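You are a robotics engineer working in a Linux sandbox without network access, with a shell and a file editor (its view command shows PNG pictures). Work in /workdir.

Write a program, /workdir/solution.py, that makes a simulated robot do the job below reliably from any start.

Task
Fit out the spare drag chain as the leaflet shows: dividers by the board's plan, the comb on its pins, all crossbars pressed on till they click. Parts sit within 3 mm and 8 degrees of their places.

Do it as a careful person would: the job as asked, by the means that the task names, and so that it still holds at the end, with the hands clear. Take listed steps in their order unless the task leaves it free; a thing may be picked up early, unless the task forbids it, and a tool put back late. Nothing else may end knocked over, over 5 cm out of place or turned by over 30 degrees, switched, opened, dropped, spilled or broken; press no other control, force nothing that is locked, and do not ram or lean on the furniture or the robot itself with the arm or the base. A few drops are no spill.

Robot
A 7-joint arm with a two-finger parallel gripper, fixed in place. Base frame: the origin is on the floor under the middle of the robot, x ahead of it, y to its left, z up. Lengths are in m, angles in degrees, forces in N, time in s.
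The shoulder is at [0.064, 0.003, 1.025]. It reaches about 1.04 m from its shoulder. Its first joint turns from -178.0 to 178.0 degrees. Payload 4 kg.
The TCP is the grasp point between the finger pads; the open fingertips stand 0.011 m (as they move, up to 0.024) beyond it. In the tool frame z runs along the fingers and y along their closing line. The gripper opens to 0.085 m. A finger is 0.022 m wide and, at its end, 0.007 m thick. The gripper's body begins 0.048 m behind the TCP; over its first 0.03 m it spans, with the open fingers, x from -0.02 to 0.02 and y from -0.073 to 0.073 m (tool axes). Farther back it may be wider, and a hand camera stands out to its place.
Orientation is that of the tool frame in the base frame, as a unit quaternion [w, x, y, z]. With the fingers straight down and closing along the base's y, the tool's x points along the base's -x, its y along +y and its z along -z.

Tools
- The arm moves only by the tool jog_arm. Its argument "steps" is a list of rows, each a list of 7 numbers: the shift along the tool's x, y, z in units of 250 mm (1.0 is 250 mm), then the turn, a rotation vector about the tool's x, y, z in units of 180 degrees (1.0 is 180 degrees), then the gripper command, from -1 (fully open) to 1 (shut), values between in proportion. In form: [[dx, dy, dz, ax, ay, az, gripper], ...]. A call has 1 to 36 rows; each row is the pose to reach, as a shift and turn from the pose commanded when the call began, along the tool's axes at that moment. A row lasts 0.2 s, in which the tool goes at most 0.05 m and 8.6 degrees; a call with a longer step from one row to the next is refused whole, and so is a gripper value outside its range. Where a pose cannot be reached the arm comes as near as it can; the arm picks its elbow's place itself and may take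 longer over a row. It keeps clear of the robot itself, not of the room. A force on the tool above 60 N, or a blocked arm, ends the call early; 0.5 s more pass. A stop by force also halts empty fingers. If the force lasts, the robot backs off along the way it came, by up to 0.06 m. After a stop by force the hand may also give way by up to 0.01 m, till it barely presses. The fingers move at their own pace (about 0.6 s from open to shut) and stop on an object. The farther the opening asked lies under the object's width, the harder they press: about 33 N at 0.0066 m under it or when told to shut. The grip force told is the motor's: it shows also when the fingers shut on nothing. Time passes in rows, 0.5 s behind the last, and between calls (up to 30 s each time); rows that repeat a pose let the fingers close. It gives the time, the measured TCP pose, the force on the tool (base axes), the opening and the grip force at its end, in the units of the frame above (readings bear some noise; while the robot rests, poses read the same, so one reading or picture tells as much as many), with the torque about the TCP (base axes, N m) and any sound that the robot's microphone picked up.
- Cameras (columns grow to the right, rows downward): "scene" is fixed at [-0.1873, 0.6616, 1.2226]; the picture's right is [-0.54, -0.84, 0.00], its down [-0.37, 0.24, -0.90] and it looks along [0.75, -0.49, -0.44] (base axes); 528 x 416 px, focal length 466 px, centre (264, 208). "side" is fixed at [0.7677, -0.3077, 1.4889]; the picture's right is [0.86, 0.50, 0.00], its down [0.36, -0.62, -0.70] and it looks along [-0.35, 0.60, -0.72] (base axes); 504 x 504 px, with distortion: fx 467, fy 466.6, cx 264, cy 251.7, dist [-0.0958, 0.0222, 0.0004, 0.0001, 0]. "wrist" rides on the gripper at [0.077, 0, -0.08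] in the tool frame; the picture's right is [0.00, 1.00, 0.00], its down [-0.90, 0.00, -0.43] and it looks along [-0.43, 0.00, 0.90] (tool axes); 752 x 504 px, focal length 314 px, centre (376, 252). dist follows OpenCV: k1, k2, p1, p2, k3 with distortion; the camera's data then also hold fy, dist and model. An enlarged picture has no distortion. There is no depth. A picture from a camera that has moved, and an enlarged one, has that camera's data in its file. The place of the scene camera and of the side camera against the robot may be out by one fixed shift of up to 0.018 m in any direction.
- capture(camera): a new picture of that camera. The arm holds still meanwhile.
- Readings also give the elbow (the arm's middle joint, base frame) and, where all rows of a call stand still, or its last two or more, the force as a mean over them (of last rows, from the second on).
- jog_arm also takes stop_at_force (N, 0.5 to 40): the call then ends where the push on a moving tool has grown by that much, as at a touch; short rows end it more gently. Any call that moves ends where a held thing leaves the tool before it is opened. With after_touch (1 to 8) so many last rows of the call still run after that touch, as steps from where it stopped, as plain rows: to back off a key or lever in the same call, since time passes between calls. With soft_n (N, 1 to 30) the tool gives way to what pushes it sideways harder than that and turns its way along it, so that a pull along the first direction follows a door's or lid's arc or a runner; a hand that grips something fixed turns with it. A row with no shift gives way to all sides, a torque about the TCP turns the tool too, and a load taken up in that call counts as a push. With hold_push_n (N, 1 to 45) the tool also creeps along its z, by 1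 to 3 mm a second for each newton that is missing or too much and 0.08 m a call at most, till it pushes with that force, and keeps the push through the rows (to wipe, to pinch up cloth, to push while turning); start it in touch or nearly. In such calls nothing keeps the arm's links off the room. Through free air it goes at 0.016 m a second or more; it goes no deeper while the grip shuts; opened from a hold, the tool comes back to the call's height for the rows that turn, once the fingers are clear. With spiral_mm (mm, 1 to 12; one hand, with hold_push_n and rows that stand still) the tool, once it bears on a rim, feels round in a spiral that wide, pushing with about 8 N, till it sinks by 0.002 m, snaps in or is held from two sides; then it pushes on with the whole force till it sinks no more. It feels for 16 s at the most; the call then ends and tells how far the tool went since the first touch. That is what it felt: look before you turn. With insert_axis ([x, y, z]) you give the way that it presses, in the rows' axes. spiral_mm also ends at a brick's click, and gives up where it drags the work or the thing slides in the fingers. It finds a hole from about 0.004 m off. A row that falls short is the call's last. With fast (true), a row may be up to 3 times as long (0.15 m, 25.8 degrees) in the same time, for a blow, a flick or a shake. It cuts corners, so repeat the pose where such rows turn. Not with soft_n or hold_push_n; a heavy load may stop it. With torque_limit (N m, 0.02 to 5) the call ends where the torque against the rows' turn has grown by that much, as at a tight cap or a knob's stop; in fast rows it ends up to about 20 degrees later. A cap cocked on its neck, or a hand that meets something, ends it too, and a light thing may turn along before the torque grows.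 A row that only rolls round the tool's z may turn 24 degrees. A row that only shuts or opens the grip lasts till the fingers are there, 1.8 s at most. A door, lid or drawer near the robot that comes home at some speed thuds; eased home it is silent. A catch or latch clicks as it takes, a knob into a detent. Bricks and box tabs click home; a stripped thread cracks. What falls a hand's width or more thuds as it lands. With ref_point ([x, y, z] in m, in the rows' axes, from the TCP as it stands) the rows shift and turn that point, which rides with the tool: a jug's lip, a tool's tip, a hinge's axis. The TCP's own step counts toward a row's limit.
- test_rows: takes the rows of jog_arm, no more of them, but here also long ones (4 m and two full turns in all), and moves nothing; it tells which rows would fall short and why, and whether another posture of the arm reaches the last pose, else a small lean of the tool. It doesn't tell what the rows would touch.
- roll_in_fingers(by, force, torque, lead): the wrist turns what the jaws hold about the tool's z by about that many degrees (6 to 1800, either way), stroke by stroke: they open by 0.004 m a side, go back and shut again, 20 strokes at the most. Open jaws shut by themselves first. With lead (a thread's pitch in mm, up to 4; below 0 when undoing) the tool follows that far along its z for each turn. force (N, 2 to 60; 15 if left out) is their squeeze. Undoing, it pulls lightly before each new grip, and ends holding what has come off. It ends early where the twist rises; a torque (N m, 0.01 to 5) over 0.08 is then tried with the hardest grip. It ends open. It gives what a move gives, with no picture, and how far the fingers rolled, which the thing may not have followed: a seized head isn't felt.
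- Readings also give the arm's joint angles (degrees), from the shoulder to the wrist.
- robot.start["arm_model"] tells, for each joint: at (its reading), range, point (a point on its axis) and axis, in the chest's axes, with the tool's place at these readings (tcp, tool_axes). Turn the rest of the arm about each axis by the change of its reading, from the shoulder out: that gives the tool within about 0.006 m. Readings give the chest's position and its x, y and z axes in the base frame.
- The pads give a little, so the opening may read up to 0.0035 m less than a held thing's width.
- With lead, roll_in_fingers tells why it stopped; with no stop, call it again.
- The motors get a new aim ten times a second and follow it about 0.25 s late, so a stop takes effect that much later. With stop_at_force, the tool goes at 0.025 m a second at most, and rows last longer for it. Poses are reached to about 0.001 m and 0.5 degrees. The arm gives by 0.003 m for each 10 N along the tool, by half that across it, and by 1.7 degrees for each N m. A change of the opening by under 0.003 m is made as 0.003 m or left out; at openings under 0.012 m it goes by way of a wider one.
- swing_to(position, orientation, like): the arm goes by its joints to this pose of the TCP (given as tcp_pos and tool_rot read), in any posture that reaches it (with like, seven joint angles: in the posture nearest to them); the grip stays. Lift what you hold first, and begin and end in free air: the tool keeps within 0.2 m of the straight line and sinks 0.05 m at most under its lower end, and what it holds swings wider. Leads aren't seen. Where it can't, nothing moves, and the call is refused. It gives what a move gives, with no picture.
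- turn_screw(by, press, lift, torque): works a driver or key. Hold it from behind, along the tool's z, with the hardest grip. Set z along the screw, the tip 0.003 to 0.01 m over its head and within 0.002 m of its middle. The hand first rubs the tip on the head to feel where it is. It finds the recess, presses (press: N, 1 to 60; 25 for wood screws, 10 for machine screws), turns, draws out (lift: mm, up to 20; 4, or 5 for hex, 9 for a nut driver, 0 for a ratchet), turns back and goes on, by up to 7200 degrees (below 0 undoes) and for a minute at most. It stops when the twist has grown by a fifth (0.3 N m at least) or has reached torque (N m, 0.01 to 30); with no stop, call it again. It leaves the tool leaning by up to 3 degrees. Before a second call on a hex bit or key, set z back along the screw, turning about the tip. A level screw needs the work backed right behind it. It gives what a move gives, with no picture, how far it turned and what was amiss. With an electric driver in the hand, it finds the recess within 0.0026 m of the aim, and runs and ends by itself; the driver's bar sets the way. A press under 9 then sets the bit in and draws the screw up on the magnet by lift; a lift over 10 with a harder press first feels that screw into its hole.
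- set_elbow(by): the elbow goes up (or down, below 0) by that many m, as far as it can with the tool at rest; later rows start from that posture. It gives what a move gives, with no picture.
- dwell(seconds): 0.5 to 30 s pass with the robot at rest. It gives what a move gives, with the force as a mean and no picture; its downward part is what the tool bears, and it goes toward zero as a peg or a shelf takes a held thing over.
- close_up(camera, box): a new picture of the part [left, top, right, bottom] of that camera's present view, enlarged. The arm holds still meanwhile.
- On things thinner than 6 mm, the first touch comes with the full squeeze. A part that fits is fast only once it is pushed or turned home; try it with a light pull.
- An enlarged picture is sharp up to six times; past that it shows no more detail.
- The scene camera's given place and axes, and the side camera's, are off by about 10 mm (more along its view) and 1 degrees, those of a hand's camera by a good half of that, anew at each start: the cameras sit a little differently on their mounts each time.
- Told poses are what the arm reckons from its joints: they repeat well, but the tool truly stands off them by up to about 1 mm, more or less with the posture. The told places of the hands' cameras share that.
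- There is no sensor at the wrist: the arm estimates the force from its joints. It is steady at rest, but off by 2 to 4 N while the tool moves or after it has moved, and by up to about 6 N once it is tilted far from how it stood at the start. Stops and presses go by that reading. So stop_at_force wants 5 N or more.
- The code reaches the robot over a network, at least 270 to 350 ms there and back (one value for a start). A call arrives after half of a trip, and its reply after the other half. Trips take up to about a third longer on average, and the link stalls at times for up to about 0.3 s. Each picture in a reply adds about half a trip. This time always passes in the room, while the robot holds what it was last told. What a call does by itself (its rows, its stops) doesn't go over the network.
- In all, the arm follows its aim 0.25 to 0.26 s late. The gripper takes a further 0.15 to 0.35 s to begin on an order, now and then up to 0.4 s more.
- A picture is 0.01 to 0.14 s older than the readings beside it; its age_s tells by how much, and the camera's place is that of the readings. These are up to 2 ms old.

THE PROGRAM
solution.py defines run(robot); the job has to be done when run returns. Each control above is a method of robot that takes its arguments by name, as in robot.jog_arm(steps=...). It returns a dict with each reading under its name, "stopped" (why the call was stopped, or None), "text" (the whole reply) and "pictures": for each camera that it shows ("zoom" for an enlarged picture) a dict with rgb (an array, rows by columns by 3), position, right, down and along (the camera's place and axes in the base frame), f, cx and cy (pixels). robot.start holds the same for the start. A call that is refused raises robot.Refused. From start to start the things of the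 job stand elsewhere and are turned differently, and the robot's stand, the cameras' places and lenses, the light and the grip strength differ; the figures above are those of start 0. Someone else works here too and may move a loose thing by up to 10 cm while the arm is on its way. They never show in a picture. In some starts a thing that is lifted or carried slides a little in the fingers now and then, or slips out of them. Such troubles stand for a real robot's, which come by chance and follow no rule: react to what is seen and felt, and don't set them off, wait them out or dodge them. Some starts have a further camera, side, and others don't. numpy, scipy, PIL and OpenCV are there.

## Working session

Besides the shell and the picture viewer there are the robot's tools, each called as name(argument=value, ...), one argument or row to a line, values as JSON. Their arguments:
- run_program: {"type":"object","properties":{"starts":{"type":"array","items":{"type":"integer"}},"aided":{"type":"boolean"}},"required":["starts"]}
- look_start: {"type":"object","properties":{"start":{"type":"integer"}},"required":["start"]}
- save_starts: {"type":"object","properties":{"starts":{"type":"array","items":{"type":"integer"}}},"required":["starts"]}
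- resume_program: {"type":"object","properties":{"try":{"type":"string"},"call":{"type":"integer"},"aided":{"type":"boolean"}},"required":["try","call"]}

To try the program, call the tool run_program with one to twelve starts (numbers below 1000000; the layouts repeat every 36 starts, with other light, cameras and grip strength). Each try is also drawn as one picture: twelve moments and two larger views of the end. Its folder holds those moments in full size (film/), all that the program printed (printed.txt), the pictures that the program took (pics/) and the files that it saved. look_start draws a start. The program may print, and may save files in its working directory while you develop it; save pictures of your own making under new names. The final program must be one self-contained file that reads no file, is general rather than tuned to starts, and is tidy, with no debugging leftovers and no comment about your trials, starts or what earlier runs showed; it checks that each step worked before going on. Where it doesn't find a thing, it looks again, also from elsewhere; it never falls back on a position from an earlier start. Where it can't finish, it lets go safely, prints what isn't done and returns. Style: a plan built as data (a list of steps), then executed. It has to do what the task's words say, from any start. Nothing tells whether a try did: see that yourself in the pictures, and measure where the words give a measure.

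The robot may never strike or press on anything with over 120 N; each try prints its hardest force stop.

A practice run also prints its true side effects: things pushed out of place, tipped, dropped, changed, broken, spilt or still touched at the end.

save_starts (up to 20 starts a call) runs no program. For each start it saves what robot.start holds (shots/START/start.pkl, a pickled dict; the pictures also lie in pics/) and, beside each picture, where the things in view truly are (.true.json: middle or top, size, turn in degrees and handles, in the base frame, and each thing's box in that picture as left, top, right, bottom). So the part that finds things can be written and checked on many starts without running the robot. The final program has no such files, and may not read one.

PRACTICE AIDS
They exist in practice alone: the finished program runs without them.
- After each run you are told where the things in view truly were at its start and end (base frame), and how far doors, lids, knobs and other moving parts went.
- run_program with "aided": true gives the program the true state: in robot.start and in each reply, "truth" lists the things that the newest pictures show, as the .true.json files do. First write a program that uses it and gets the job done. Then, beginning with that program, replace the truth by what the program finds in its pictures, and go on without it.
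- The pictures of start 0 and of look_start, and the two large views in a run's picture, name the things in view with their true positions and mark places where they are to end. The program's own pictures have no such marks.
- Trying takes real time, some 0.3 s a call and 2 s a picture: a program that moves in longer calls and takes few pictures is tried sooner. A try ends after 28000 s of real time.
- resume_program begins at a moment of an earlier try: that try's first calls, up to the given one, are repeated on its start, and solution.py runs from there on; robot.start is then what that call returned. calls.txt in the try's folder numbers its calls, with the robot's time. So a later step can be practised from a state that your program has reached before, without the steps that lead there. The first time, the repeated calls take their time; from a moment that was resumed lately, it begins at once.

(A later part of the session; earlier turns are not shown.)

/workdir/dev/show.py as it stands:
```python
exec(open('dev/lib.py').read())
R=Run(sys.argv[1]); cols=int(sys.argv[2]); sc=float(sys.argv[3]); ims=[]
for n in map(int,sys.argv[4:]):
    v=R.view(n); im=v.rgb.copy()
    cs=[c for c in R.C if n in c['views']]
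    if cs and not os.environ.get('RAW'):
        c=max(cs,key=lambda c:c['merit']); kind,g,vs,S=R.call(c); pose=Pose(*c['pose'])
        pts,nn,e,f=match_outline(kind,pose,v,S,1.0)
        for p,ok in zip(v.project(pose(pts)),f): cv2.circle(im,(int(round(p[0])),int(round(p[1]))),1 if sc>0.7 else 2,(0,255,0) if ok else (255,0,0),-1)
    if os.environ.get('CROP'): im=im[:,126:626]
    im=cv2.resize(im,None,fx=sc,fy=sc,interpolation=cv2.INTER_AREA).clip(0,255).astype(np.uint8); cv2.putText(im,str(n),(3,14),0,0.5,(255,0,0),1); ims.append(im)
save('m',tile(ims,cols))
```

View /workdir/pics/m.png

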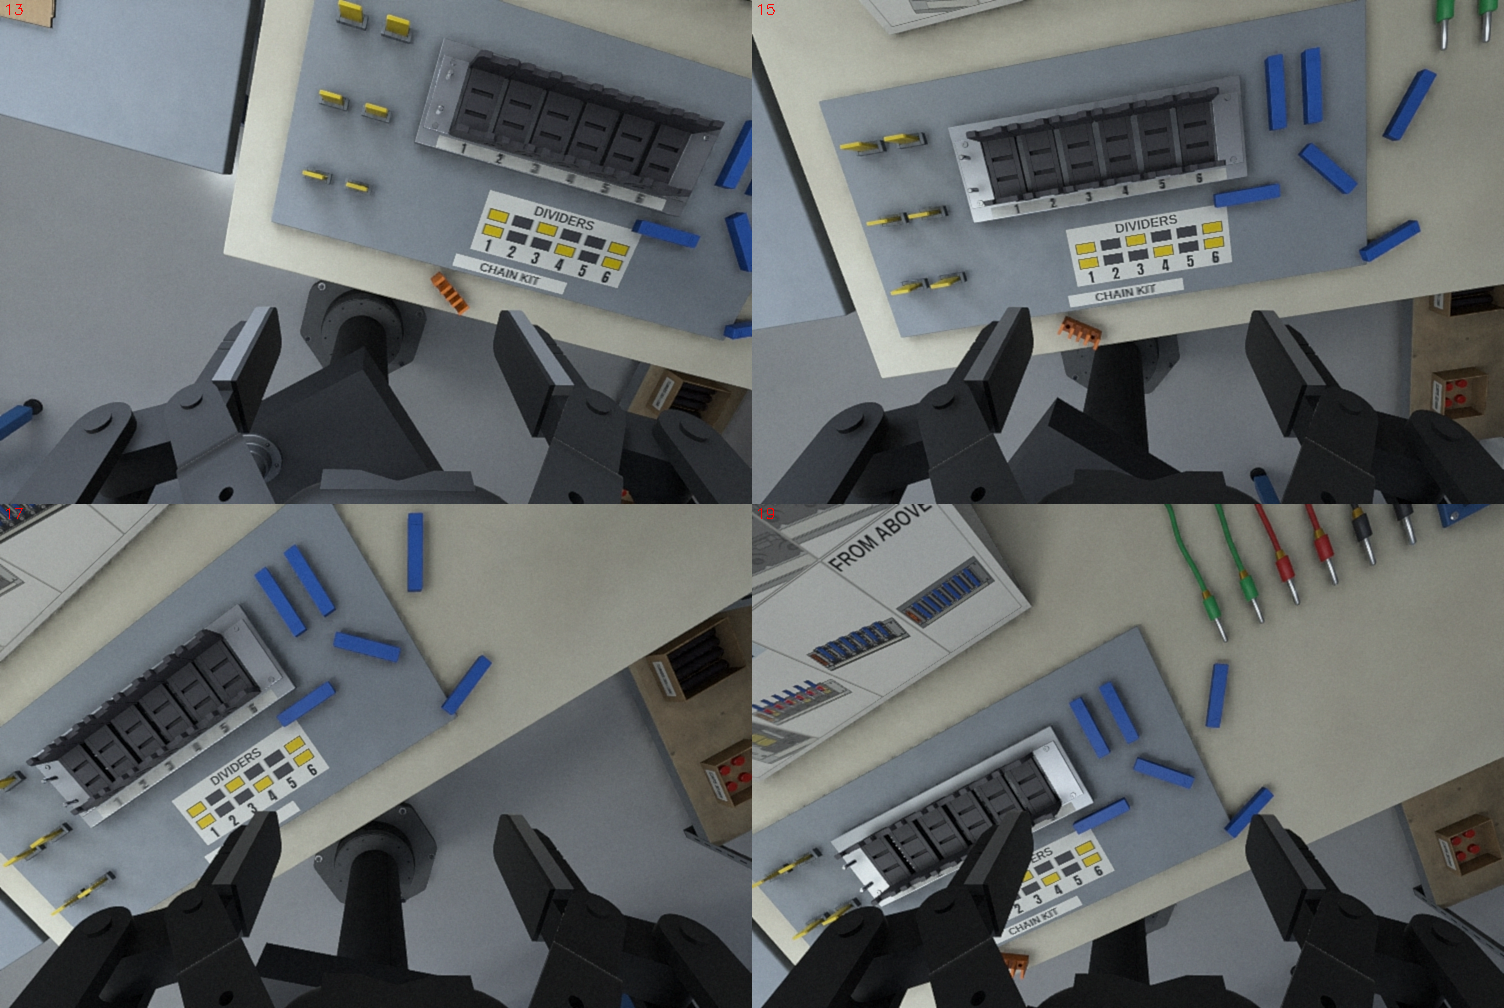

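run_program(
  starts=[1,2,3,5,6,14,23,13],
  aided=true,
)

```text
start 1: the program ran to its end; ended at 727 s after 389 calls; force stops 0; side effects: none; picture: runs/014_start1/film.png
truly, at the start (base frame, m): yellow divider middle [0.371, 0.52, 0.764], turned -45.0 degrees; yellow divider middle [0.336, 0.555, 0.764], turned -45.0 degrees; yellow divider middle [0.311, 0.46, 0.764], turned -45.0 degrees; yellow divider middle [0.276, 0.495, 0.764], turned -45.0 degrees; yellow divider middle [0.251, 0.4, 0.764], turned -45.0 degrees; yellow divider middle [0.216, 0.435, 0.764], turned -45.0 degrees; strain relief comb middle [0.297, 0.239, 0.76], turned 100.0 degrees; blue crossbar middle [0.654, 0.209, 0.754], turned -45.0 degrees; blue crossbar middle [0.682, 0.18, 0.754], turned -45.0 degrees; blue crossbar middle [0.741, 0.174, 0.754], turned 122.0 degrees; blue crossbar middle [0.482, 0.089, 0.754], turned -118.0 degrees; blue crossbar middle [0.54, 0.028, 0.754], turned -50.0 degrees; blue crossbar middle [0.639, 0.003, 0.75], turned 67.0 degrees; spare drag chain middle [0.488, 0.332, 0.775], turned -45.0 degrees; chain kit board middle [0.46, 0.304, 0.748], turned -45.0 degrees; green bead box middle [0.237, 0.767, 0.751], turned -45.0 degrees
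truly, at the end (base frame, m): yellow divider middle [0.419, 0.418, 0.778], turned -45.0 degrees; yellow divider middle [0.556, 0.246, 0.778], turned -45.0 degrees; yellow divider middle [0.402, 0.4, 0.778], turned -45.0 degrees; yellow divider middle [0.496, 0.31, 0.778], turned -45.0 degrees; yellow divider middle [0.48, 0.356, 0.778], turned -45.0 degrees; yellow divider middle [0.573, 0.263, 0.778], turned -45.0 degrees; strain relief comb middle [0.383, 0.438, 0.778], turned 135.0 degrees; blue crossbar middle [0.411, 0.41, 0.801], turned -45.0 degrees; blue crossbar middle [0.473, 0.348, 0.801], turned -45.0 degrees; blue crossbar middle [0.504, 0.317, 0.801], turned 135.0 degrees; blue crossbar middle [0.442, 0.379, 0.801], turned -45.0 degrees; blue crossbar middle [0.534, 0.286, 0.801], turned -45.0 degrees; blue crossbar middle [0.565, 0.255, 0.801], turned 135.0 degrees; spare drag chain middle [0.488, 0.333, 0.775], turned -45.0 degrees; chain kit board middle [0.46, 0.304, 0.748], turned -45.0 degrees; chain leaflet middle [0.627, 0.602, 0.873], turned -37.0 degrees

start 2: the program ran to its end; ended at 799 s after 439 calls; force stops 0; side effects: none; picture: runs/014_start2/film.png
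truly, at the start (base frame, m): yellow divider middle [0.301, 0.661, 0.764], turned -45.0 degrees; yellow divider middle [0.265, 0.696, 0.764], turned -45.0 degrees; yellow divider middle [0.24, 0.601, 0.764], turned -45.0 degrees; yellow divider middle [0.205, 0.636, 0.764], turned -45.0 degrees; yellow divider middle [0.18, 0.541, 0.764], turned -45.0 degrees; yellow divider middle [0.145, 0.576, 0.764], turned -45.0 degrees; strain relief comb middle [0.252, 0.38, 0.762], turned 14.0 degrees; blue crossbar middle [0.583, 0.35, 0.754], turned -45.0 degrees; blue crossbar middle [0.612, 0.322, 0.754], turned -45.0 degrees; blue crossbar middle [0.67, 0.272, 0.752], turned 91.0 degrees; blue crossbar middle [0.438, 0.274, 0.754], turned -151.0 degrees; blue crossbar middle [0.443, 0.181, 0.754], turned 47.0 degrees; blue crossbar middle [0.506, 0.139, 0.754], turned -59.0 degrees; spare drag chain middle [0.417, 0.474, 0.775], turned -45.0 degrees; chain kit board middle [0.389, 0.445, 0.748], turned -45.0 degrees; green hose plug middle [0.75, 0.248, 0.747], turned -45.0 degrees
truly, at the end (base frame, m): yellow divider middle [0.348, 0.559, 0.778], turned -45.0 degrees; yellow divider middle [0.487, 0.389, 0.778], turned -45.0 degrees; yellow divider middle [0.331, 0.542, 0.778], turned -45.0 degrees; yellow divider middle [0.426, 0.451, 0.778], turned -45.0 degrees; yellow divider middle [0.41, 0.497, 0.778], turned -45.0 degrees; yellow divider middle [0.502, 0.404, 0.778], turned -45.0 degrees; strain relief comb middle [0.312, 0.58, 0.778], turned -44.0 degrees; blue crossbar middle [0.371, 0.52, 0.801], turned -45.0 degrees; blue crossbar middle [0.402, 0.489, 0.801], turned -45.0 degrees; blue crossbar middle [0.464, 0.428, 0.801], turned 135.0 degrees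; blue crossbar middle [0.34, 0.551, 0.801], turned -45.0 degrees; blue crossbar middle [0.433, 0.459, 0.801], turned -45.0 degrees; blue crossbar middle [0.494, 0.397, 0.801], turned -45.0 degrees; spare drag chain middle [0.417, 0.474, 0.775], turned -45.0 degrees; chain kit board middle [0.389, 0.446, 0.748], turned -45.0 degrees; chain leaflet middle [0.675, 0.631, 0.873], turned -48.0 degrees

start 3: the program ran to its end; ended at 759 s after 397 calls; force stops 0; side effects: none; picture: runs/014_start3/film.png
truly, at the start (base frame, m): yellow divider middle [0.407, 0.626, 0.764], turned -45.0 degrees; yellow divider middle [0.371, 0.661, 0.764], turned -45.0 degrees; yellow divider middle [0.346, 0.566, 0.764], turned -45.0 degrees; yellow divider middle [0.311, 0.601, 0.764], turned -45.0 degrees; yellow divider middle [0.286, 0.506, 0.764], turned -45.0 degrees; yellow divider middle [0.251, 0.541, 0.764], turned -45.0 degrees; strain relief comb middle [0.254, 0.402, 0.753], turned 54.0 degrees; blue crossbar middle [0.689, 0.315, 0.754], turned -45.0 degrees; blue crossbar middle [0.718, 0.286, 0.754], turned -45.0 degrees; blue crossbar middle [0.776, 0.214, 0.751], turned 52.0 degrees; blue crossbar middle [0.56, 0.253, 0.754], turned -169.0 degrees; blue crossbar middle [0.567, 0.132, 0.754], turned -51.0 degrees; blue crossbar middle [0.655, 0.184, 0.754], turned -98.0 degrees
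truly, at the end (base frame, m): yellow divider middle [0.454, 0.524, 0.778], turned -45.0 degrees; yellow divider middle [0.591, 0.352, 0.778], turned -45.0 degrees; yellow divider middle [0.437, 0.506, 0.778], turned -45.0 degrees; yellow divider middle [0.532, 0.415, 0.778], turned -45.0 degrees; yellow divider middle [0.516, 0.462, 0.778], turned -45.0 degrees; yellow divider middle [0.609, 0.369, 0.778], turned 135.0 degrees; strain relief comb middle [0.418, 0.544, 0.778], turned -45.0 degrees; blue crossbar middle [0.477, 0.485, 0.801], turned -45.0 degrees; blue crossbar middle [0.508, 0.454, 0.801], turned -45.0 degrees; blue crossbar middle [0.601, 0.362, 0.801], turned 135.0 degrees; blue crossbar middle [0.446, 0.516, 0.801], turned -45.0 degrees; blue crossbar middle [0.57, 0.392, 0.801], turned -45.0 degrees; blue crossbar middle [0.539, 0.423, 0.801], turned -45.0 degrees; spare drag chain middle [0.523, 0.439, 0.775], turned -45.0 degrees; chain kit board middle [0.495, 0.41, 0.748], turned -45.0 degrees; chain leaflet middle [0.74, 0.657, 0.873], turned -60.0 degrees

start 5: the program ran to its end; ended at 755 s after 399 calls; force stops 0; side effects: none; picture: runs/014_start5/film.png
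truly, at the start (base frame, m): yellow divider middle [0.407, 0.626, 0.764], turned -45.0 degrees; yellow divider middle [0.371, 0.661, 0.764], turned -45.0 degrees; yellow divider middle [0.346, 0.566, 0.764], turned -45.0 degrees; yellow divider middle [0.311, 0.601, 0.764], turned -45.0 degrees; yellow divider middle [0.286, 0.506, 0.764], turned -45.0 degrees; yellow divider middle [0.251, 0.541, 0.764], turned -45.0 degrees; strain relief comb middle [0.293, 0.38, 0.759], turned -23.0 degrees; blue crossbar middle [0.689, 0.315, 0.754], turned -45.0 degrees; blue crossbar middle [0.718, 0.286, 0.754], turned -45.0 degrees; blue crossbar middle [0.753, 0.154, 0.745], turned -139.0 degrees; blue crossbar middle [0.549, 0.26, 0.754], turned -58.0 degrees; blue crossbar middle [0.626, 0.194, 0.754], turned -45.0 degrees; blue crossbar middle [0.583, 0.102, 0.753], turned -76.0 degrees
truly, at the end (base frame, m): yellow divider middle [0.454, 0.524, 0.778], turned -45.0 degrees; yellow divider middle [0.593, 0.354, 0.778], turned -44.0 degrees; yellow divider middle [0.439, 0.508, 0.778], turned -45.0 degrees; yellow divider middle [0.531, 0.415, 0.778], turned -45.0 degrees; yellow divider middle [0.515, 0.462, 0.778], turned -45.0 degrees; yellow divider middle [0.609, 0.369, 0.778], turned -45.0 degrees; strain relief comb middle [0.419, 0.544, 0.778], turned -45.0 degrees; blue crossbar middle [0.477, 0.485, 0.801], turned -45.0 degrees; blue crossbar middle [0.508, 0.454, 0.801], turned -45.0 degrees; blue crossbar middle [0.601, 0.362, 0.801], turned -45.0 degrees; blue crossbar middle [0.446, 0.516, 0.801], turned -45.0 degrees; blue crossbar middle [0.539, 0.423, 0.801], turned -45.0 degrees; blue crossbar middle [0.57, 0.392, 0.801], turned -45.0 degrees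; spare drag chain middle [0.524, 0.439, 0.775], turned -45.0 degrees; chain kit board middle [0.495, 0.41, 0.748], turned -45.0 degrees; chain leaflet middle [0.7, 0.61, 0.873], turned -47.0 degrees

start 6: the program ran to its end; ended at 804 s after 427 calls; force stops 0; side effects: none; picture: runs/014_start6/film.png
truly, at the start (base frame, m): yellow divider middle [0.23, 0.661, 0.764], turned -45.0 degrees; yellow divider middle [0.194, 0.696, 0.764], turned -45.0 degrees; yellow divider middle [0.17, 0.601, 0.764], turned -45.0 degrees; yellow divider middle [0.134, 0.636, 0.764], turned -45.0 degrees; yellow divider middle [0.11, 0.541, 0.764], turned -45.0 degrees; yellow divider middle [0.074, 0.576, 0.764], turned -45.0 degrees; strain relief comb middle [0.158, 0.499, 0.762], turned -59.0 degrees; blue crossbar middle [0.547, 0.422, 0.754], turned -17.0 degrees; blue crossbar middle [0.552, 0.314, 0.754], turned -179.0 degrees; blue crossbar middle [0.642, 0.262, 0.745], turned -4.0 degrees; blue crossbar middle [0.384, 0.25, 0.754], turned -112.0 degrees; blue crossbar middle [0.449, 0.23, 0.754], turned -45.0 degrees; blue crossbar middle [0.547, 0.185, 0.75], turned 36.0 degrees; chain kit board middle [0.318, 0.445, 0.748], turned -45.0 degrees; spare drag chain middle [0.346, 0.474, 0.775], turned -45.0 degrees
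truly, at the end (base frame, m): yellow divider middle [0.277, 0.559, 0.778], turned -45.0 degrees; yellow divider middle [0.416, 0.389, 0.778], turned -45.0 degrees; yellow divider middle [0.262, 0.543, 0.778], turned -45.0 degrees; yellow divider middle [0.355, 0.451, 0.778], turned -44.0 degrees; yellow divider middle [0.339, 0.497, 0.778], turned -45.0 degrees; yellow divider middle [0.432, 0.405, 0.778], turned -45.0 degrees; strain relief comb middle [0.241, 0.579, 0.778], turned -45.0 degrees; blue crossbar middle [0.27, 0.551, 0.801], turned -45.0 degrees; blue crossbar middle [0.331, 0.489, 0.801], turned 135.0 degrees; blue crossbar middle [0.424, 0.397, 0.801], turned 135.0 degrees; blue crossbar middle [0.3, 0.52, 0.801], turned 135.0 degrees; blue crossbar middle [0.362, 0.459, 0.801], turned -45.0 degrees; blue crossbar middle [0.393, 0.428, 0.801], turned 135.0 degrees; spare drag chain middle [0.347, 0.474, 0.775], turned -45.0 degrees; chain kit board middle [0.318, 0.446, 0.748], turned -45.0 degrees; chain leaflet middle [0.556, 0.691, 0.873], turned -53.0 degrees

start 14: the program ran to its end; ended at 783 s after 423 calls; force stops 0; side effects: none; picture: runs/014_start14/film.png
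truly, at the start (base frame, m): yellow divider middle [0.265, 0.626, 0.764], turned -45.0 degrees; yellow divider middle [0.23, 0.661, 0.764], turned -45.0 degrees; yellow divider middle [0.205, 0.566, 0.764], turned -45.0 degrees; yellow divider middle [0.17, 0.601, 0.764], turned -45.0 degrees; yellow divider middle [0.145, 0.506, 0.764], turned -45.0 degrees; yellow divider middle [0.11, 0.541, 0.764], turned -45.0 degrees; strain relief comb middle [0.276, 0.365, 0.762], turned 118.0 degrees; blue crossbar middle [0.584, 0.382, 0.754], turned 76.0 degrees; blue crossbar middle [0.576, 0.286, 0.754], turned -45.0 degrees; blue crossbar middle [0.652, 0.242, 0.748], turned -158.0 degrees; blue crossbar middle [0.443, 0.214, 0.754], turned -54.0 degrees; blue crossbar middle [0.479, 0.156, 0.754], turned -78.0 degrees; blue crossbar middle [0.612, 0.148, 0.745], turned 114.0 degrees; chain kit board middle [0.354, 0.41, 0.748], turned -45.0 degrees; spare drag chain middle [0.382, 0.438, 0.775], turned -45.0 degrees
truly, at the end (base frame, m): yellow divider middle [0.313, 0.524, 0.778], turned -45.0 degrees; yellow divider middle [0.45, 0.352, 0.778], turned -45.0 degrees; yellow divider middle [0.297, 0.508, 0.778], turned -45.0 degrees; yellow divider middle [0.39, 0.416, 0.778], turned -45.0 degrees; yellow divider middle [0.374, 0.462, 0.778], turned -45.0 degrees; yellow divider middle [0.466, 0.369, 0.778], turned -45.0 degrees; strain relief comb middle [0.277, 0.544, 0.778], turned 135.0 degrees; blue crossbar middle [0.305, 0.516, 0.801], turned 135.0 degrees; blue crossbar middle [0.367, 0.454, 0.801], turned -45.0 degrees; blue crossbar middle [0.428, 0.392, 0.801], turned 135.0 degrees; blue crossbar middle [0.336, 0.485, 0.801], turned -45.0 degrees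; blue crossbar middle [0.397, 0.423, 0.801], turned -45.0 degrees; blue crossbar middle [0.459, 0.362, 0.801], turned 135.0 degrees; spare drag chain middle [0.382, 0.439, 0.775], turned -45.0 degrees; chain kit board middle [0.354, 0.41, 0.748], turned -45.0 degrees; chain leaflet middle [0.605, 0.634, 0.873], turned -57.0 degrees

start 23: the program ran to its end; ended at 912 s after 481 calls; force stops 0; side effects: none; picture: runs/014_start23/film.png
truly, at the start (base frame, m): yellow divider middle [0.336, 0.626, 0.764], turned -45.0 degrees; yellow divider middle [0.301, 0.661, 0.764], turned -45.0 degrees; yellow divider middle [0.276, 0.566, 0.764], turned -45.0 degrees; yellow divider middle [0.24, 0.601, 0.764], turned -45.0 degrees; yellow divider middle [0.216, 0.506, 0.764], turned -45.0 degrees; yellow divider middle [0.18, 0.541, 0.764], turned -45.0 degrees; strain relief comb middle [0.279, 0.312, 0.748], turned 61.0 degrees; blue crossbar middle [0.619, 0.315, 0.754], turned -45.0 degrees; blue crossbar middle [0.647, 0.286, 0.754], turned -45.0 degrees; blue crossbar middle [0.666, 0.218, 0.754], turned 73.0 degrees; blue crossbar middle [0.448, 0.212, 0.754], turned -166.0 degrees; blue crossbar middle [0.492, 0.128, 0.754], turned -102.0 degrees; blue crossbar middle [0.646, 0.125, 0.745], turned -114.0 degrees; chain kit board middle [0.424, 0.41, 0.748], turned -45.0 degrees; spare drag chain middle [0.453, 0.438, 0.775], turned -45.0 degrees
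truly, at the end (base frame, m): yellow divider middle [0.383, 0.524, 0.778], turned -45.0 degrees; yellow divider middle [0.522, 0.354, 0.778], turned 136.0 degrees; yellow divider middle [0.368, 0.508, 0.778], turned -46.0 degrees; yellow divider middle [0.46, 0.415, 0.778], turned -45.0 degrees; yellow divider middle [0.445, 0.462, 0.778], turned -45.0 degrees; yellow divider middle [0.537, 0.369, 0.778], turned -46.0 degrees; strain relief comb middle [0.347, 0.544, 0.778], turned 135.0 degrees; blue crossbar middle [0.406, 0.485, 0.801], turned -45.0 degrees; blue crossbar middle [0.437, 0.454, 0.801], turned -45.0 degrees; blue crossbar middle [0.468, 0.423, 0.801], turned 135.0 degrees; blue crossbar middle [0.376, 0.516, 0.801], turned -45.0 degrees; blue crossbar middle [0.499, 0.392, 0.801], turned -45.0 degrees; blue crossbar middle [0.53, 0.362, 0.801], turned -45.0 degrees; spare drag chain middle [0.453, 0.439, 0.775], turned -45.0 degrees; chain kit board middle [0.424, 0.41, 0.748], turned -45.0 degrees; chain leaflet middle [0.659, 0.656, 0.873], turned -30.0 degrees

start 13: the program ran to its end; ended at 664 s after 349 calls; force stops 0; side effects: none; picture: runs/014_start13/film.png
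truly, at the start (base frame, m): yellow divider middle [0.336, 0.555, 0.764], turned -45.0 degrees; yellow divider middle [0.301, 0.59, 0.764], turned -45.0 degrees; yellow divider middle [0.276, 0.495, 0.764], turned -45.0 degrees; yellow divider middle [0.24, 0.53, 0.764], turned -45.0 degrees; yellow divider middle [0.216, 0.435, 0.764], turned -45.0 degrees; yellow divider middle [0.18, 0.47, 0.764], turned -45.0 degrees; strain relief comb middle [0.209, 0.37, 0.762], turned -175.0 degrees; blue crossbar middle [0.619, 0.244, 0.754], turned -45.0 degrees; blue crossbar middle [0.647, 0.216, 0.754], turned -45.0 degrees; blue crossbar middle [0.673, 0.156, 0.754], turned 30.0 degrees; blue crossbar middle [0.441, 0.128, 0.754], turned 75.0 degrees; blue crossbar middle [0.467, 0.065, 0.752], turned -41.0 degrees; blue crossbar middle [0.543, 0.035, 0.754], turned 104.0 degrees
truly, at the end (base frame, m): yellow divider middle [0.383, 0.453, 0.778], turned -45.0 degrees; yellow divider middle [0.522, 0.283, 0.778], turned -45.0 degrees; yellow divider middle [0.366, 0.436, 0.778], turned -45.0 degrees; yellow divider middle [0.46, 0.345, 0.778], turned -45.0 degrees; yellow divider middle [0.445, 0.391, 0.778], turned -45.0 degrees; yellow divider middle [0.393, 0.251, 0.751], turned -165.0 degrees; strain relief comb middle [0.209, 0.37, 0.762], turned -175.0 degrees; blue crossbar middle [0.619, 0.244, 0.754], turned -45.0 degrees; blue crossbar middle [0.647, 0.216, 0.754], turned -45.0 degrees; blue crossbar middle [0.673, 0.156, 0.754], turned 30.0 degrees; blue crossbar middle [0.441, 0.128, 0.754], turned 75.0 degrees; blue crossbar middle [0.467, 0.065, 0.752], turned -41.0 degrees; blue crossbar middle [0.543, 0.035, 0.754], turned 104.0 degrees; spare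 drag chain middle [0.453, 0.368, 0.775], turned -45.0 degrees; chain kit board middle [0.424, 0.339, 0.748], turned -45.0 degrees
Trying again: a divider slipped out of the fingers.
Trying again: the divider does not go into its place.
Trying again: the fingers did not close on the divider.
Trying again: the fingers did not close on the divider.
Trying again: the fingers did not close on the divider.
Stopped, because the fingers did not close on the divider. Not done: divider in link 6, far slot; comb on its pins; crossbar laid on link 1; crossbar of link 1 pressed till it clicks; crossbar laid on link 2; crossbar of link 2 pressed till it clicks; crossbar laid on link 3; crossbar of link 3 pressed till it clicks; crossbar laid on link 4; crossbar of link 4 pressed till it clicks; crossbar laid on link 5; crossbar of link 5 pressed till it clicks; crossbar laid on link 6; crossbar of link 6 pressed till it clicks
```

```bash
cd /workdir && grep -n "" runs/014_start13/log.txt | sed -n '1,200p' | cut -c1-220 | tail -n +9 | grep -v "push: over\|picked" | tail -75
```

```text
45:[123 244s]     is_seated divider [-0.4 -0.9 -0.4] [-1.4  0.7 -0. ] merit 0.97  |true-est [-0.4  1.7 -0.5] yaw 0 tilt 0
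46:[123 244s] Done: divider in link 4, near slot
47:[127 251s] inspect True divider [-264.5   89.4   15.3] yaw -0.4 pitch -0.7 roll -1.3 [0.94 0.94 0.24]  |true-est [-0.3  0.9 -0.5] yaw 0 tilt 0
48:[127 251s]     grasp cost 0.3 w 4.0/16.0 pad 308 lean 1/0 head 67/104 strain 0.0/0.0 intr 0/0 to [109.1  29.   29.7] yaw 0.0 pitch 0.0 roll 0.0 cpu 0.1
49:[129 255s]     pick divider [-0.1  0.3  0. ] [ 0.1  0.  -0.2] merit 0.88  |true-est [-0.2  0.6 -0.5] yaw 0 tilt 0
51:[138 271s]     measure_hold divider [-0.1 -0.1 -0.2] [ 0.  -0.2  0. ] merit 0.67  |true-est [-0.4  0.6  0.5] yaw 0 tilt 1
52:[138 271s]     measure_hold divider [ 0.3 -0.3 -0.4] [ 0.3 -2.3 -0.2] merit 0.73  |true-est [-0.7  0.8  0.8] yaw 0 tilt 1
54:[149 289s]     is_seated divider [ 0.1 -0.8 -0.2] [-1.1  0.8 -0.5] merit 0.97  |true-est [-0.5  1.6 -0.6] yaw 0 tilt 0
55:[149 289s] Done: divider in link 6, near slot
56:[153 298s] inspect True divider [-264.4  -80.1   15.4] yaw -0.3 pitch -0.3 roll -0.9 [0.91 0.92 0.24]  |true-est [-0.8  0.1 -0.5] yaw 0 tilt 0
57:[153 298s]     grasp cost 0.3 w 4.0/16.0 pad 308 lean 1/0 head 59/103 strain 0.0/0.0 intr 0/0 to [109.1  51.   29.7] yaw 0.0 pitch 0.0 roll 0.0 cpu 0.2
58:[155 302s]     pick divider [ 0.1 -0.3  0. ] [ 0.1  0.  -0.1] merit 0.87  |true-est [-0.9  0.3 -0.6] yaw 0 tilt 0
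60:[163 318s]   ! jog_arm stopped in row 16: the held thing left the tool; the commanded pose is now the measured one  None F [-0.5  0.5 -0.5] w 0.0 J [ 49.  49.  32.  80. -28.  59. 124.]
61:[163 318s] TROUBLE a divider slipped out of the fingers
62:[171 334s]   survey divider [108.8  53.3  32.1] yaw 1.1 pitch 2.6 roll -9.9  |true-est [-0.1  0.6 -3.3] yaw 0 tilt 11
63:[175 347s] inspect True divider [108.4  51.6  30.8] yaw -0.2 pitch -1.1 roll -15.3 [0.92 0.92 0.41]  |true-est [ 0.2  2.3 -1.9] yaw 0 tilt 11
64:[175 347s]     grasp cost 3.5 w 24.0/36.0 pad 56 lean 5/10 head 13/13 strain 0.0/0.0 intr 0/0 to [109.1  51.   29.7] yaw 0.0 pitch 0.0 roll 0.0 cpu 1.0
65:[177 354s]     pick divider [ 0.6  0.4 -0. ] [ 0.  -0.1 -0.2] merit 0.95  |true-est [-0.3  1.9 -1.8] yaw 0 tilt 11
67:[186 367s]     measure_hold divider [-0.1  1.6 -1. ] [ 1.5  0.  -0. ] merit 0.59  |true-est [-0.5  0.8 -0.2] yaw -1 tilt 4
68:[186 367s]     measure_hold divider [-0.3  0.6 -1.5] [ 5.  -0.2 -0.2] merit 0.69  |true-est [-0.3  1.7  0.3] yaw -1 tilt 4
69:[188 371s]   ! jog_arm stopped in row 7: the force on the tool changed by as much as was asked; the commanded pose now lies on the row's line, as far along as the tool got  None F [ 0.  -0.3  0.4] w 0.024 J [ 44.  46.
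71:[191 374s]     measure_hold divider [ 0.1  0.1 -0. ] [-0.3 -0.  -0. ] merit 0.66  |true-est [-0.2  2.8  0.7] yaw 0 tilt 1
72:[191 374s]     measure_hold divider [ 0.2 -0.8  3.7] [11.9 -0.  -0.1] merit 0.79  |true-est [-0.3  3.7 -3.1] yaw 0 tilt 1
73:[195 380s]   ! jog_arm stopped in row 8: the force on the tool changed by as much as was asked; the commanded pose now lies on the row's line, as far along as the tool got  None F [2.1 1.  0.6] w 0.024 J [ 44.  54.  2
75:[198 383s]     measure_hold divider [-0.   0.3 -0.6] [-2.3 -0.  -0. ] merit 0.79  |true-est [-0.3  2.  -3.5] yaw 0 tilt 12
76:[198 383s]     measure_hold divider [-0.1  0.  -0.8] [-3.  -0.  -0.1] merit 0.84  |true-est [-0.3  2.3 -3.3] yaw 0 tilt 12
77:[202 389s]   ! jog_arm stopped in row 5: the force on the tool changed by as much as was asked; the commanded pose now lies on the row's line, as far along as the tool got  None F [1.6 1.6 0.7] w 0.024 J [ 44.  52.  2
79:[205 392s]     measure_hold divider [ 0.1 -0.2  0.2] [ 0.3 -0.  -0. ] merit 0.83  |true-est [-0.3  2.9 -3. ] yaw 0 tilt 10
80:[205 392s]     measure_hold divider [ 0.2 -0.3  0.1] [ 0.4 -0.  -0.1] merit 0.83  |true-est [-0.4  3.  -2.9] yaw 0 tilt 10
81:[209 399s]   ! jog_arm stopped in row 8: the force on the tool changed by as much as was asked; the commanded pose now lies on the row's line, as far along as the tool got  None F [ 3.8 -0.6  1.2] w 0.024 J [ 44.  53.
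83:[212 401s]     measure_hold divider [-0.1 -0.3  0.2] [-0.7  0.  -0. ] merit 0.85  |true-est [-0.6  1.9 -3.1] yaw 0 tilt 10
84:[212 401s]     measure_hold divider [-0.1 -0.5  0.1] [-0.9 -0.  -0. ] merit 0.86  |true-est [-0.5  2.  -3. ] yaw 0 tilt 10
85:[216 408s]   ! jog_arm stopped in row 8: the force on the tool changed by as much as was asked; the commanded pose now lies on the row's line, as far along as the tool got  None F [ 1.4 -0.7  0.6] w 0.024 J [ 44.  52.
87:[219 411s]     measure_hold divider [-0.2  0.1  0. ] [ 1.5  0.  -0. ] merit 0.79  |true-est [-0.4  2.6 -2.9] yaw 0 tilt 10
88:[219 411s]     measure_hold divider [-0.3  0.1  0.1] [ 2.1  0.  -0. ] merit 0.81  |true-est [-0.2  2.5 -3. ] yaw 0 tilt 10
89:[221 415s]   ! jog_arm stopped in row 5: the force on the tool changed by as much as was asked; the commanded pose now lies on the row's line, as far along as the tool got  None F [1.6 0.8 1.2] w 0.024 J [ 43.  53.  2
91:[224 417s]     measure_hold divider [ 0.1  0.1 -0.3] [-1.4 -0.  -0. ] merit 0.81  |true-est [-0.7  2.2 -2.7] yaw 0 tilt 12
92:[224 417s]     measure_hold divider [ 0.2 -0.  -0.4] [-1.9  0.  -0. ] merit 0.84  |true-est [-0.8  2.3 -2.6] yaw 0 tilt 12
93:[228 423s]   ! jog_arm stopped in row 5: the force on the tool changed by as much as was asked; the commanded pose now lies on the row's line, as far along as the tool got  None F [1.4 0.6 0.3] w 0.024 J [ 43.  52.  2
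95:[231 426s]     measure_hold divider [ 0.1 -0.1  0.2] [ 0.5  0.  -0. ] merit 0.84  |true-est [-0.9  2.1 -3.2] yaw 0 tilt 10
96:[231 426s]     measure_hold divider [ 0.1 -0.2  0.1] [ 0.7  0.1 -0.1] merit 0.84  |true-est [-0.9  2.2 -3.1] yaw 0 tilt 10
97:[235 432s]   ! jog_arm stopped in row 6: the force on the tool changed by as much as was asked; the commanded pose now lies on the row's line, as far along as the tool got  None F [ 1.2  0.2 -0.3] w 0.024 J [ 43.  52.
99:[236 434s] TROUBLE the divider does not go into its place
100:[239 440s]   ! jog_arm stopped in row 6: the force on the tool changed by as much as was asked; the commanded pose now lies on the row's line, as far along as the tool got  None F [ 1.1 -0.1  0.6] w 0.024 J [ 50.  39
102:[250 462s] inspect True divider [ 40.  -69.2   3.1] yaw -0.4 pitch 0.7 roll 90.3 [0.24 0.64 0.75 0.66 0.34 0.66]  |true-est [-0.6  1.5 -1.3] yaw 0 tilt 90
103:[250 462s]     grasp cost 19.8 w 31.0/43.0 pad 66 lean 1/0 head -83/-105 strain 0.0/0.0 intr 0/0 to [-130.  -85.    2.] yaw 0.0 pitch 0.0 roll 90.0 cpu 3.1
104:[252 470s]     pick divider [-0.2 -0.4  0.1] [ 0.  -0.1 -0.8] merit 0.69  |true-est [-0.3  1.5 -0.9] yaw 0 tilt 90
105:[259 481s] TROUBLE the fingers did not close on the divider
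106:[263 488s] inspect True divider [ 40.9 -63.1   3. ] yaw -0.5 pitch 0.2 roll 90.4 [0.63 0.27 0.63]  |true-est [-0.   1.  -1.2] yaw -1 tilt 90
107:[263 488s]     grasp cost 19.8 w 31.0/43.0 pad 66 lean 0/0 head 97/75 strain 0.0/0.0 intr 0/0 to [-130.  -85.    2.] yaw 0.0 pitch 0.0 roll 90.0 cpu 3.0
108:[266 500s]     pick divider [ 0.5 -0.6 -0.1] [-0.1  0.1  0.9] merit 0.71  |true-est [-0.5  0.9 -0.6] yaw -1 tilt 90
109:[271 509s] TROUBLE the fingers did not close on the divider
110:[275 517s] inspect True divider [ 41.5 -51.9   2.4] yaw 0.0 pitch 0.5 roll 88.3 [0.44 0.58 0.75]  |true-est [-0.6  1.1 -0.6] yaw 0 tilt 90
111:[275 517s]     grasp cost 21.5 w 24.0/36.0 pad 57 lean 2/0 head 8/-113 strain 0.0/0.0 intr 0/0 to [ 40. -85.   2.] yaw -120.0 pitch 0.0 roll 90.0 cpu 2.2
112:[277 525s]     pick divider [0.1 1.1 0.3] [ 0.4  0.  -0.1] merit 0.66  |true-est [-0.7  1.4 -1.7] yaw 0 tilt 90
114:[286 540s]     measure_hold divider [0.1 0.6 0.9] [ 1.8 -0.  -0. ] merit 0.64  |true-est [ 1.1  0.4 -0.6] yaw -120 tilt 88
115:[286 540s]     measure_hold divider [0.2 1.1 0.6] [ 3.3  0.2 -0.1] merit 0.67  |true-est [ 0.9  0.6 -1. ] yaw -120 tilt 88
117:[297 558s] inspect True divider [ 41.7 -86.2   3.1] yaw 60.0 pitch 1.8 roll 90.6 [0.68 0.32 0.68]  |true-est [-0.1  0.7 -1.3] yaw -120 tilt 90
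118:[297 558s]     grasp cost 19.9 w 31.0/43.0 pad 66 lean 2/0 head -22/-105 strain 0.2/0.0 intr 0/0 to [-130.  -85.    2.] yaw 0.0 pitch 0.0 roll 90.0 cpu 2.6
119:[299 565s]     pick divider [-0.3 -0.   0.1] [-0.  -0.1 -0.8] merit 0.71  |true-est [-0.1  1.  -1.3] yaw -120 tilt 90
120:[306 577s] TROUBLE the fingers did not close on the divider
121:[310 586s] inspect True divider [ 47.4 -88.9   2.6] yaw 59.0 pitch 0.6 roll 92.2 [0.8  0.38 0.8 ]  |true-est [-0.1  2.  -0.8] yaw -121 tilt 90
122:[310 586s]     grasp cost 22.5 w 24.0/36.0 pad 38 lean 2/0 head 69/-113 strain 0.2/0.0 intr 0/0 to [ 40. -85.   2.] yaw -120.0 pitch 0.0 roll 90.0 cpu 2.5
123:[312 593s]     pick divider [0.8 0.  0. ] [0.1 0.  0.1] merit 0.91  |true-est [-0.5  1.4 -0.8] yaw -121 tilt 90
125:[321 609s]     measure_hold divider [0.1 0.5 0.7] [ 0.4  0.  -0. ] merit 0.69  |true-est [ 0.4  1.1 -0.9] yaw 61 tilt 88
126:[321 609s]     measure_hold divider [0.2 0.3 0.9] [ 0.5  0.3 -0.2] merit 0.70  |true-est [ 0.6  1.1 -0.7] yaw 61 tilt 88
127:[323 613s]   ! jog_arm stopped in row 5: the force on the tool changed by as much as was asked; the commanded pose now lies on the row's line, as far along as the tool got  None F [1.2 0.5 2.3] w 0.024 J [ 71.  48.  
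129:[330 625s] inspect True divider [ 40.1 -85.4   2.7] yaw 60.9 pitch 1.6 roll 90.3 [0.67 0.3  0.67]  |true-est [ 0.1  1.4 -0.9] yaw 61 tilt 90
130:[330 625s]     grasp cost 22.5 w 24.0/36.0 pad 38 lean 2/0 head 70/-113 strain 0.2/0.0 intr 0/0 to [ 40. -85.   2.] yaw -120.0 pitch 0.0 roll 90.0 cpu 2.8
131:[332 635s]     pick divider [0.2 0.4 0.1] [0.2 0.  0.1] merit 0.73  |true-est [-0.1  1.3 -1.2] yaw 61 tilt 90
133:[341 651s]     measure_hold divider [0.1 0.1 0.2] [-0.1  0.  -0. ] merit 0.66  |true-est [ 0.1  0.3 -0.4] yaw -120 tilt 91
134:[341 651s]     measure_hold divider [0.2 0.1 0.2] [ 0.   0.2 -0.2] merit 0.66  |true-est [ 0.2  0.3 -0.4] yaw -120 tilt 91
135:[345 657s]   ! jog_arm stopped in row 5: the force on the tool changed by as much as was asked; the commanded pose now lies on the row's line, as far along as the tool got  None F [ 1.3 -1.1  1.7] w 0.024 J [ 69.  46
137:[348 662s] TROUBLE the fingers did not close on the divider
138:[349 664s] end cpu 48
```

```bash
cd /workdir && for s in 1 2 3 5 6 14 23; do echo == $s; grep -h "TROUBLE\|inspect False\|REACH\|labels\|cells\|end cpu" runs/014_start$s/log.txt | cut -c1-200; done; sed -n '/Done: comb/,$p' runs/014_start14/log.txt | cut -c1-200 | tail -42
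```

```text
== 1
[11 35s] labels [459.3 304.9 749.9] -44.84 [4.2 2.6 6.9] [0.03 0.21 0.03] [0.83 0.99 0.98 0.99]
[19 52s] labels [459.5 304.8 749.4] -44.98 [4.  2.1 7.4] [-0.05  0.23  0.17] [0.83 0.99 0.98 0.99 0.99 0.99 0.81 0.9 ]
[19 52s] cells YY...YY...YY
[389 727s] end cpu 30
== 2
[11 36s] labels [389.2 444.7 748.8] -44.99 [-0.2 -0.7 11.9] [-0.6   0.45  0.35] [0.92 0.93 0.92 0.93]
[19 52s] labels [389.2 444.7 748.8] -45.0 [ 0.3  0.  12. ] [-0.42  0.35  0.33] [0.92 0.93 0.92 0.93 0.61 0.83 0.82 0.21]
[19 52s] cells YY...YY...YY
[439 799s] end cpu 32
== 3
[11 33s] labels [495.1 409.9 748.6] -45.01 [-0.1  0.6  8.4] [-0.12  0.13  0.65] [0.98 0.98 0.98 0.98]
[19 49s] labels [495.  409.9 748.6] -45.0 [0.2 0.5 8.4] [-0.14  0.06  0.63] [0.98 0.98 0.98 0.98 0.89 0.93 0.84 0.38]
[19 49s] cells YY...YY...YY
[397 759s]   ! jog_arm None REACH None F [ 0.2  0.5 -0.6] w 0.0 J [ 34.  60.  40.   2. -40. 118.  12.]
[397 759s] end cpu 32
== 5
[11 35s] labels [494.9 409.4 747.9] -45.21 [ 1.5 -0.3 -2.6] [0.03 0.33 0.53] [0.96 0.95 0.96 0.96]
[19 51s] labels [494.6 409.5 748.7] -45.01 [ 0.8 -0.5 -3.3] [-0.05  0.5   0.37] [0.96 0.95 0.95 0.96 0.95 0.94 0.92 0.52]
[19 51s] cells YY...YY...YY
[399 755s]   ! jog_arm None REACH None F [-0.3 -1.4  0.3] w 0.0 J [ 33.  60. -20.   4.  19. 115.  11.]
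[399 755s] end cpu 35
== 6
[11 34s] labels [318.6 445.2 750. ] -44.92 [ 2.5  2.9 -3.1] [-0.4   0.21 -0.17] [1. 1. 1. 1.]
[19 50s] labels [318.7 445.1 749.7] -45.04 [ 2.1  4.3 -2.5] [-0.07  0.28 -0.02] [1.   1.   1.   1.   0.84 0.99 0.96 0.45]
[19 50s] cells YY...YY...YY
[427 804s] end cpu 30
== 14
[11 36s] labels [353.5 411.1 749.8] -44.76 [1.9 1.5 9.5] [ 0.03 -0.25  0.16] [0.91 0.92 0.91 0.93]
[19 52s] labels [353.9 411.  749. ] -44.98 [ 2.1  1.  10.2] [-0.03 -0.32  0.38] [0.91 0.92 0.91 0.93 0.86 0.93 0.89 0.54]
[19 52s] cells YY...YY...YY
[423 783s] end cpu 40
== 23
[11 34s] labels [423.8 410.9 749.5] -45.03 [ 1.4 -1.6  6.7] [-0.12  0.43  0.34] [0.92 0.99 0.98 0.98]
[19 51s] labels [423.7 410.9 749.6] -45.02 [ 1.5 -1.4  6.6] [-0.09  0.39  0.33] [0.92 0.99 0.98 0.98 0.92 0.94 0.98 0.49]
[19 51s] cells YY...YY...YY
[481 911s] end cpu 49
[320 593s]     push: over aim [0.1 1.2 4.8] F [ 1.7 -1.7  8.6]
[327 605s]     is_seated crossbar [ 0.3 -0.2  0.9] [ 0.7  0.3 -0.5] merit 0.84  |true-est [-0.  -1.3 -0.5] yaw -0 tilt 0
[327 605s] Done: crossbar laid on link 4
[332 614s]     push: over aim [ 0.2 -0.3  7.6] F [ 0.6 -4.6 11.5]
[333 616s]   ! jog_arm None  snap F [-4.4 -5.3 16.3] w 0.0 J [51. 44.  0. 83. -0. 53. -6.]
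[333 616s]     push: over aim [ 0.1 -0.3  9.2] F [ 0.6 -6.9 16.3]
[334 618s] Done: crossbar of link 4 pressed till it clicks
[338 624s] inspect True crossbar [329.8  91.6   0.4] yaw 81.6 pitch -0.2 roll 90.2 [0.93 0.65 0.93]  |true-est [ 0.5 -0.5 -1.4] yaw -113 tilt 90
[338 624s]     grasp cost 11.7 w 76.0/85.0 pad 76 lean 30/35 head 105/62 strain 0.4/0.0 intr 0/0 to [-130.   -85.     7.9] yaw 90.0 pitch 0.0 roll 25.0 cpu 9.0
[340 640s]     pick crossbar [ 0.2 -1.3  0.2] [ 0.3 -0.  -0. ] merit 0.94  |true-est [ 0.3 -0.7 -0.1] yaw -113 tilt 90
[347 652s]     picked w 75.89999999999999 J [  0.  77. -38.  35.   9.  85. 110.]
[349 657s]     measure_hold crossbar [0.  0.3 0.5] [-1.7 -0.   0. ] merit 0.79  |true-est [ 1.9 -0.1 -2. ] yaw -179 tilt 24
[349 657s]     measure_hold crossbar [ 0.8 -2.5  1. ] [-2.8 -0.   0.1] merit 0.95  |true-est [-1.  -0.8 -1.3] yaw -179 tilt 24
[353 663s]   ! jog_arm stopped in row 5: the force on the tool changed by as much as was asked; the commanded pose now lies on the row's line, as far along as the tool got  None F [ 2.5 -1.8  1. ] w 0
[353 663s]     push: over aim [-0.4 -0.4  5.1] F [3.  0.5 1. ]
[360 674s] inspect True crossbar [-134.5  -85.4    6.3] yaw 90.0 pitch -0.1 roll 0.6 [0.89 0.98 0.67]  |true-est [ 0.2 -0.7 -1.3] yaw 180 tilt 0
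[360 674s]     grasp cost 0.5 w 16.0/28.0 pad 220 lean 1/0 head -28/-2 strain 0.0/0.0 intr 0/0 to [65.5 40.  52.6] yaw 90.0 pitch 0.0 roll 0.0 cpu 0.1
[362 681s]     pick crossbar [-0.1 -0.3 -0.1] [ 0.  -0.5 -0.1] merit 0.95  |true-est [-0.1 -0.6 -1.2] yaw 180 tilt 0
[369 692s]     picked w 16.1 J [ 88.  41.  24. 102. -24.  42.  -6.]
[371 695s]     measure_hold crossbar [ 1.   0.1 -0. ] [-0.  -0.8  0.1] merit 0.81  |true-est [ 0.1 -0.7 -0.9] yaw 180 tilt 1
[371 695s]     measure_hold crossbar [1.6 0.1 1.2] [-0.1 -1.6  0.2] merit 0.84  |true-est [ 0.  -1.4 -2.2] yaw 180 tilt 1
[375 702s]     push: over aim [0.2 0.9 4.3] F [ 1.  -1.3  6.7]
[382 712s]     is_seated crossbar [ 0.3 -0.   1.2] [ 0.3  0.3 -0.4] merit 0.88  |true-est [-0.4 -0.7 -0.8] yaw 180 tilt 0
[382 712s] Done: crossbar laid on link 5
[387 722s]     push: over aim [0.2 0.2 7.3] F [ 3.  -4.  15.9]
[388 723s]   ! jog_arm None  snap F [-3.5 -6.  19. ] w 0.0 J [ 60.  45.  24.  84. -21.  56.  14.]
[388 723s]     push: over aim [-0.1 -0.5  8.9] F [ 1.8 -6.7 19. ]
[389 725s] Done: crossbar of link 5 pressed till it clicks
[393 732s] inspect True crossbar [368.3  -2.8  -1.9] yaw 68.6 pitch 0.0 roll 2.2 [0.82 0.82 0.2 ]  |true-est [ 0.1 -0.8 -2.1] yaw 159 tilt 0
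[393 732s]     grasp cost 0.5 w 16.0/28.0 pad 220 lean 2/0 head 9/3 strain 0.0/0.0 intr 0/0 to [109.1  40.   52.6] yaw 90.0 pitch 0.0 roll 0.0 cpu 0.1
[395 736s]     pick crossbar [-0.4 -0.  -0.2] [-0.  -0.6 -0.1] merit 0.94  |true-est [ 0.2 -0.5 -1.9] yaw 159 tilt 0
[402 747s]     picked w 16.1 J [ 25.  52.  21.  78. -22.  55.  26.]
[404 751s]     measure_hold crossbar [ 1.5  0.2 -0.1] [-0.  -0.5  0. ] merit 0.81  |true-est [-0.  -1.3 -0.3] yaw 180 tilt 2
[404 751s]     measure_hold crossbar [2.2 0.3 1.1] [-0.1 -1.3 -0.1] merit 0.82  |true-est [ 0.  -2.  -1.6] yaw 180 tilt 2
[408 757s]     push: over aim [-0.1  0.4  4.4] F [ 0.4 -0.1  6.8]
[415 768s]     is_seated crossbar [0.1 0.4 1.1] [-1.9  0.3 -0. ] merit 0.90  |true-est [ 0.3 -0.4 -0.7] yaw 180 tilt 0
[415 768s] Done: crossbar laid on link 6
[420 778s]     push: over aim [0.5 0.6 7.6] F [ 2.  -4.6 14.4]
[421 779s]   ! jog_arm None  snap F [-2.7 -4.7 18.2] w 0.0 J [ 50.  44.  14.  84. -12.  54.  12.]
[421 779s]     push: over aim [0.9 0.4 8.9] F [ 1.4 -5.2 18.2]
[422 781s] Done: crossbar of link 6 pressed till it clicks
[423 783s] end cpu 40
```

```bash
cd /workdir && RAW=1 CROP=1 python3 dev/show.py 014_start13 3 1.0 173 175 186 297 312 321
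```

```text
(no output)
```

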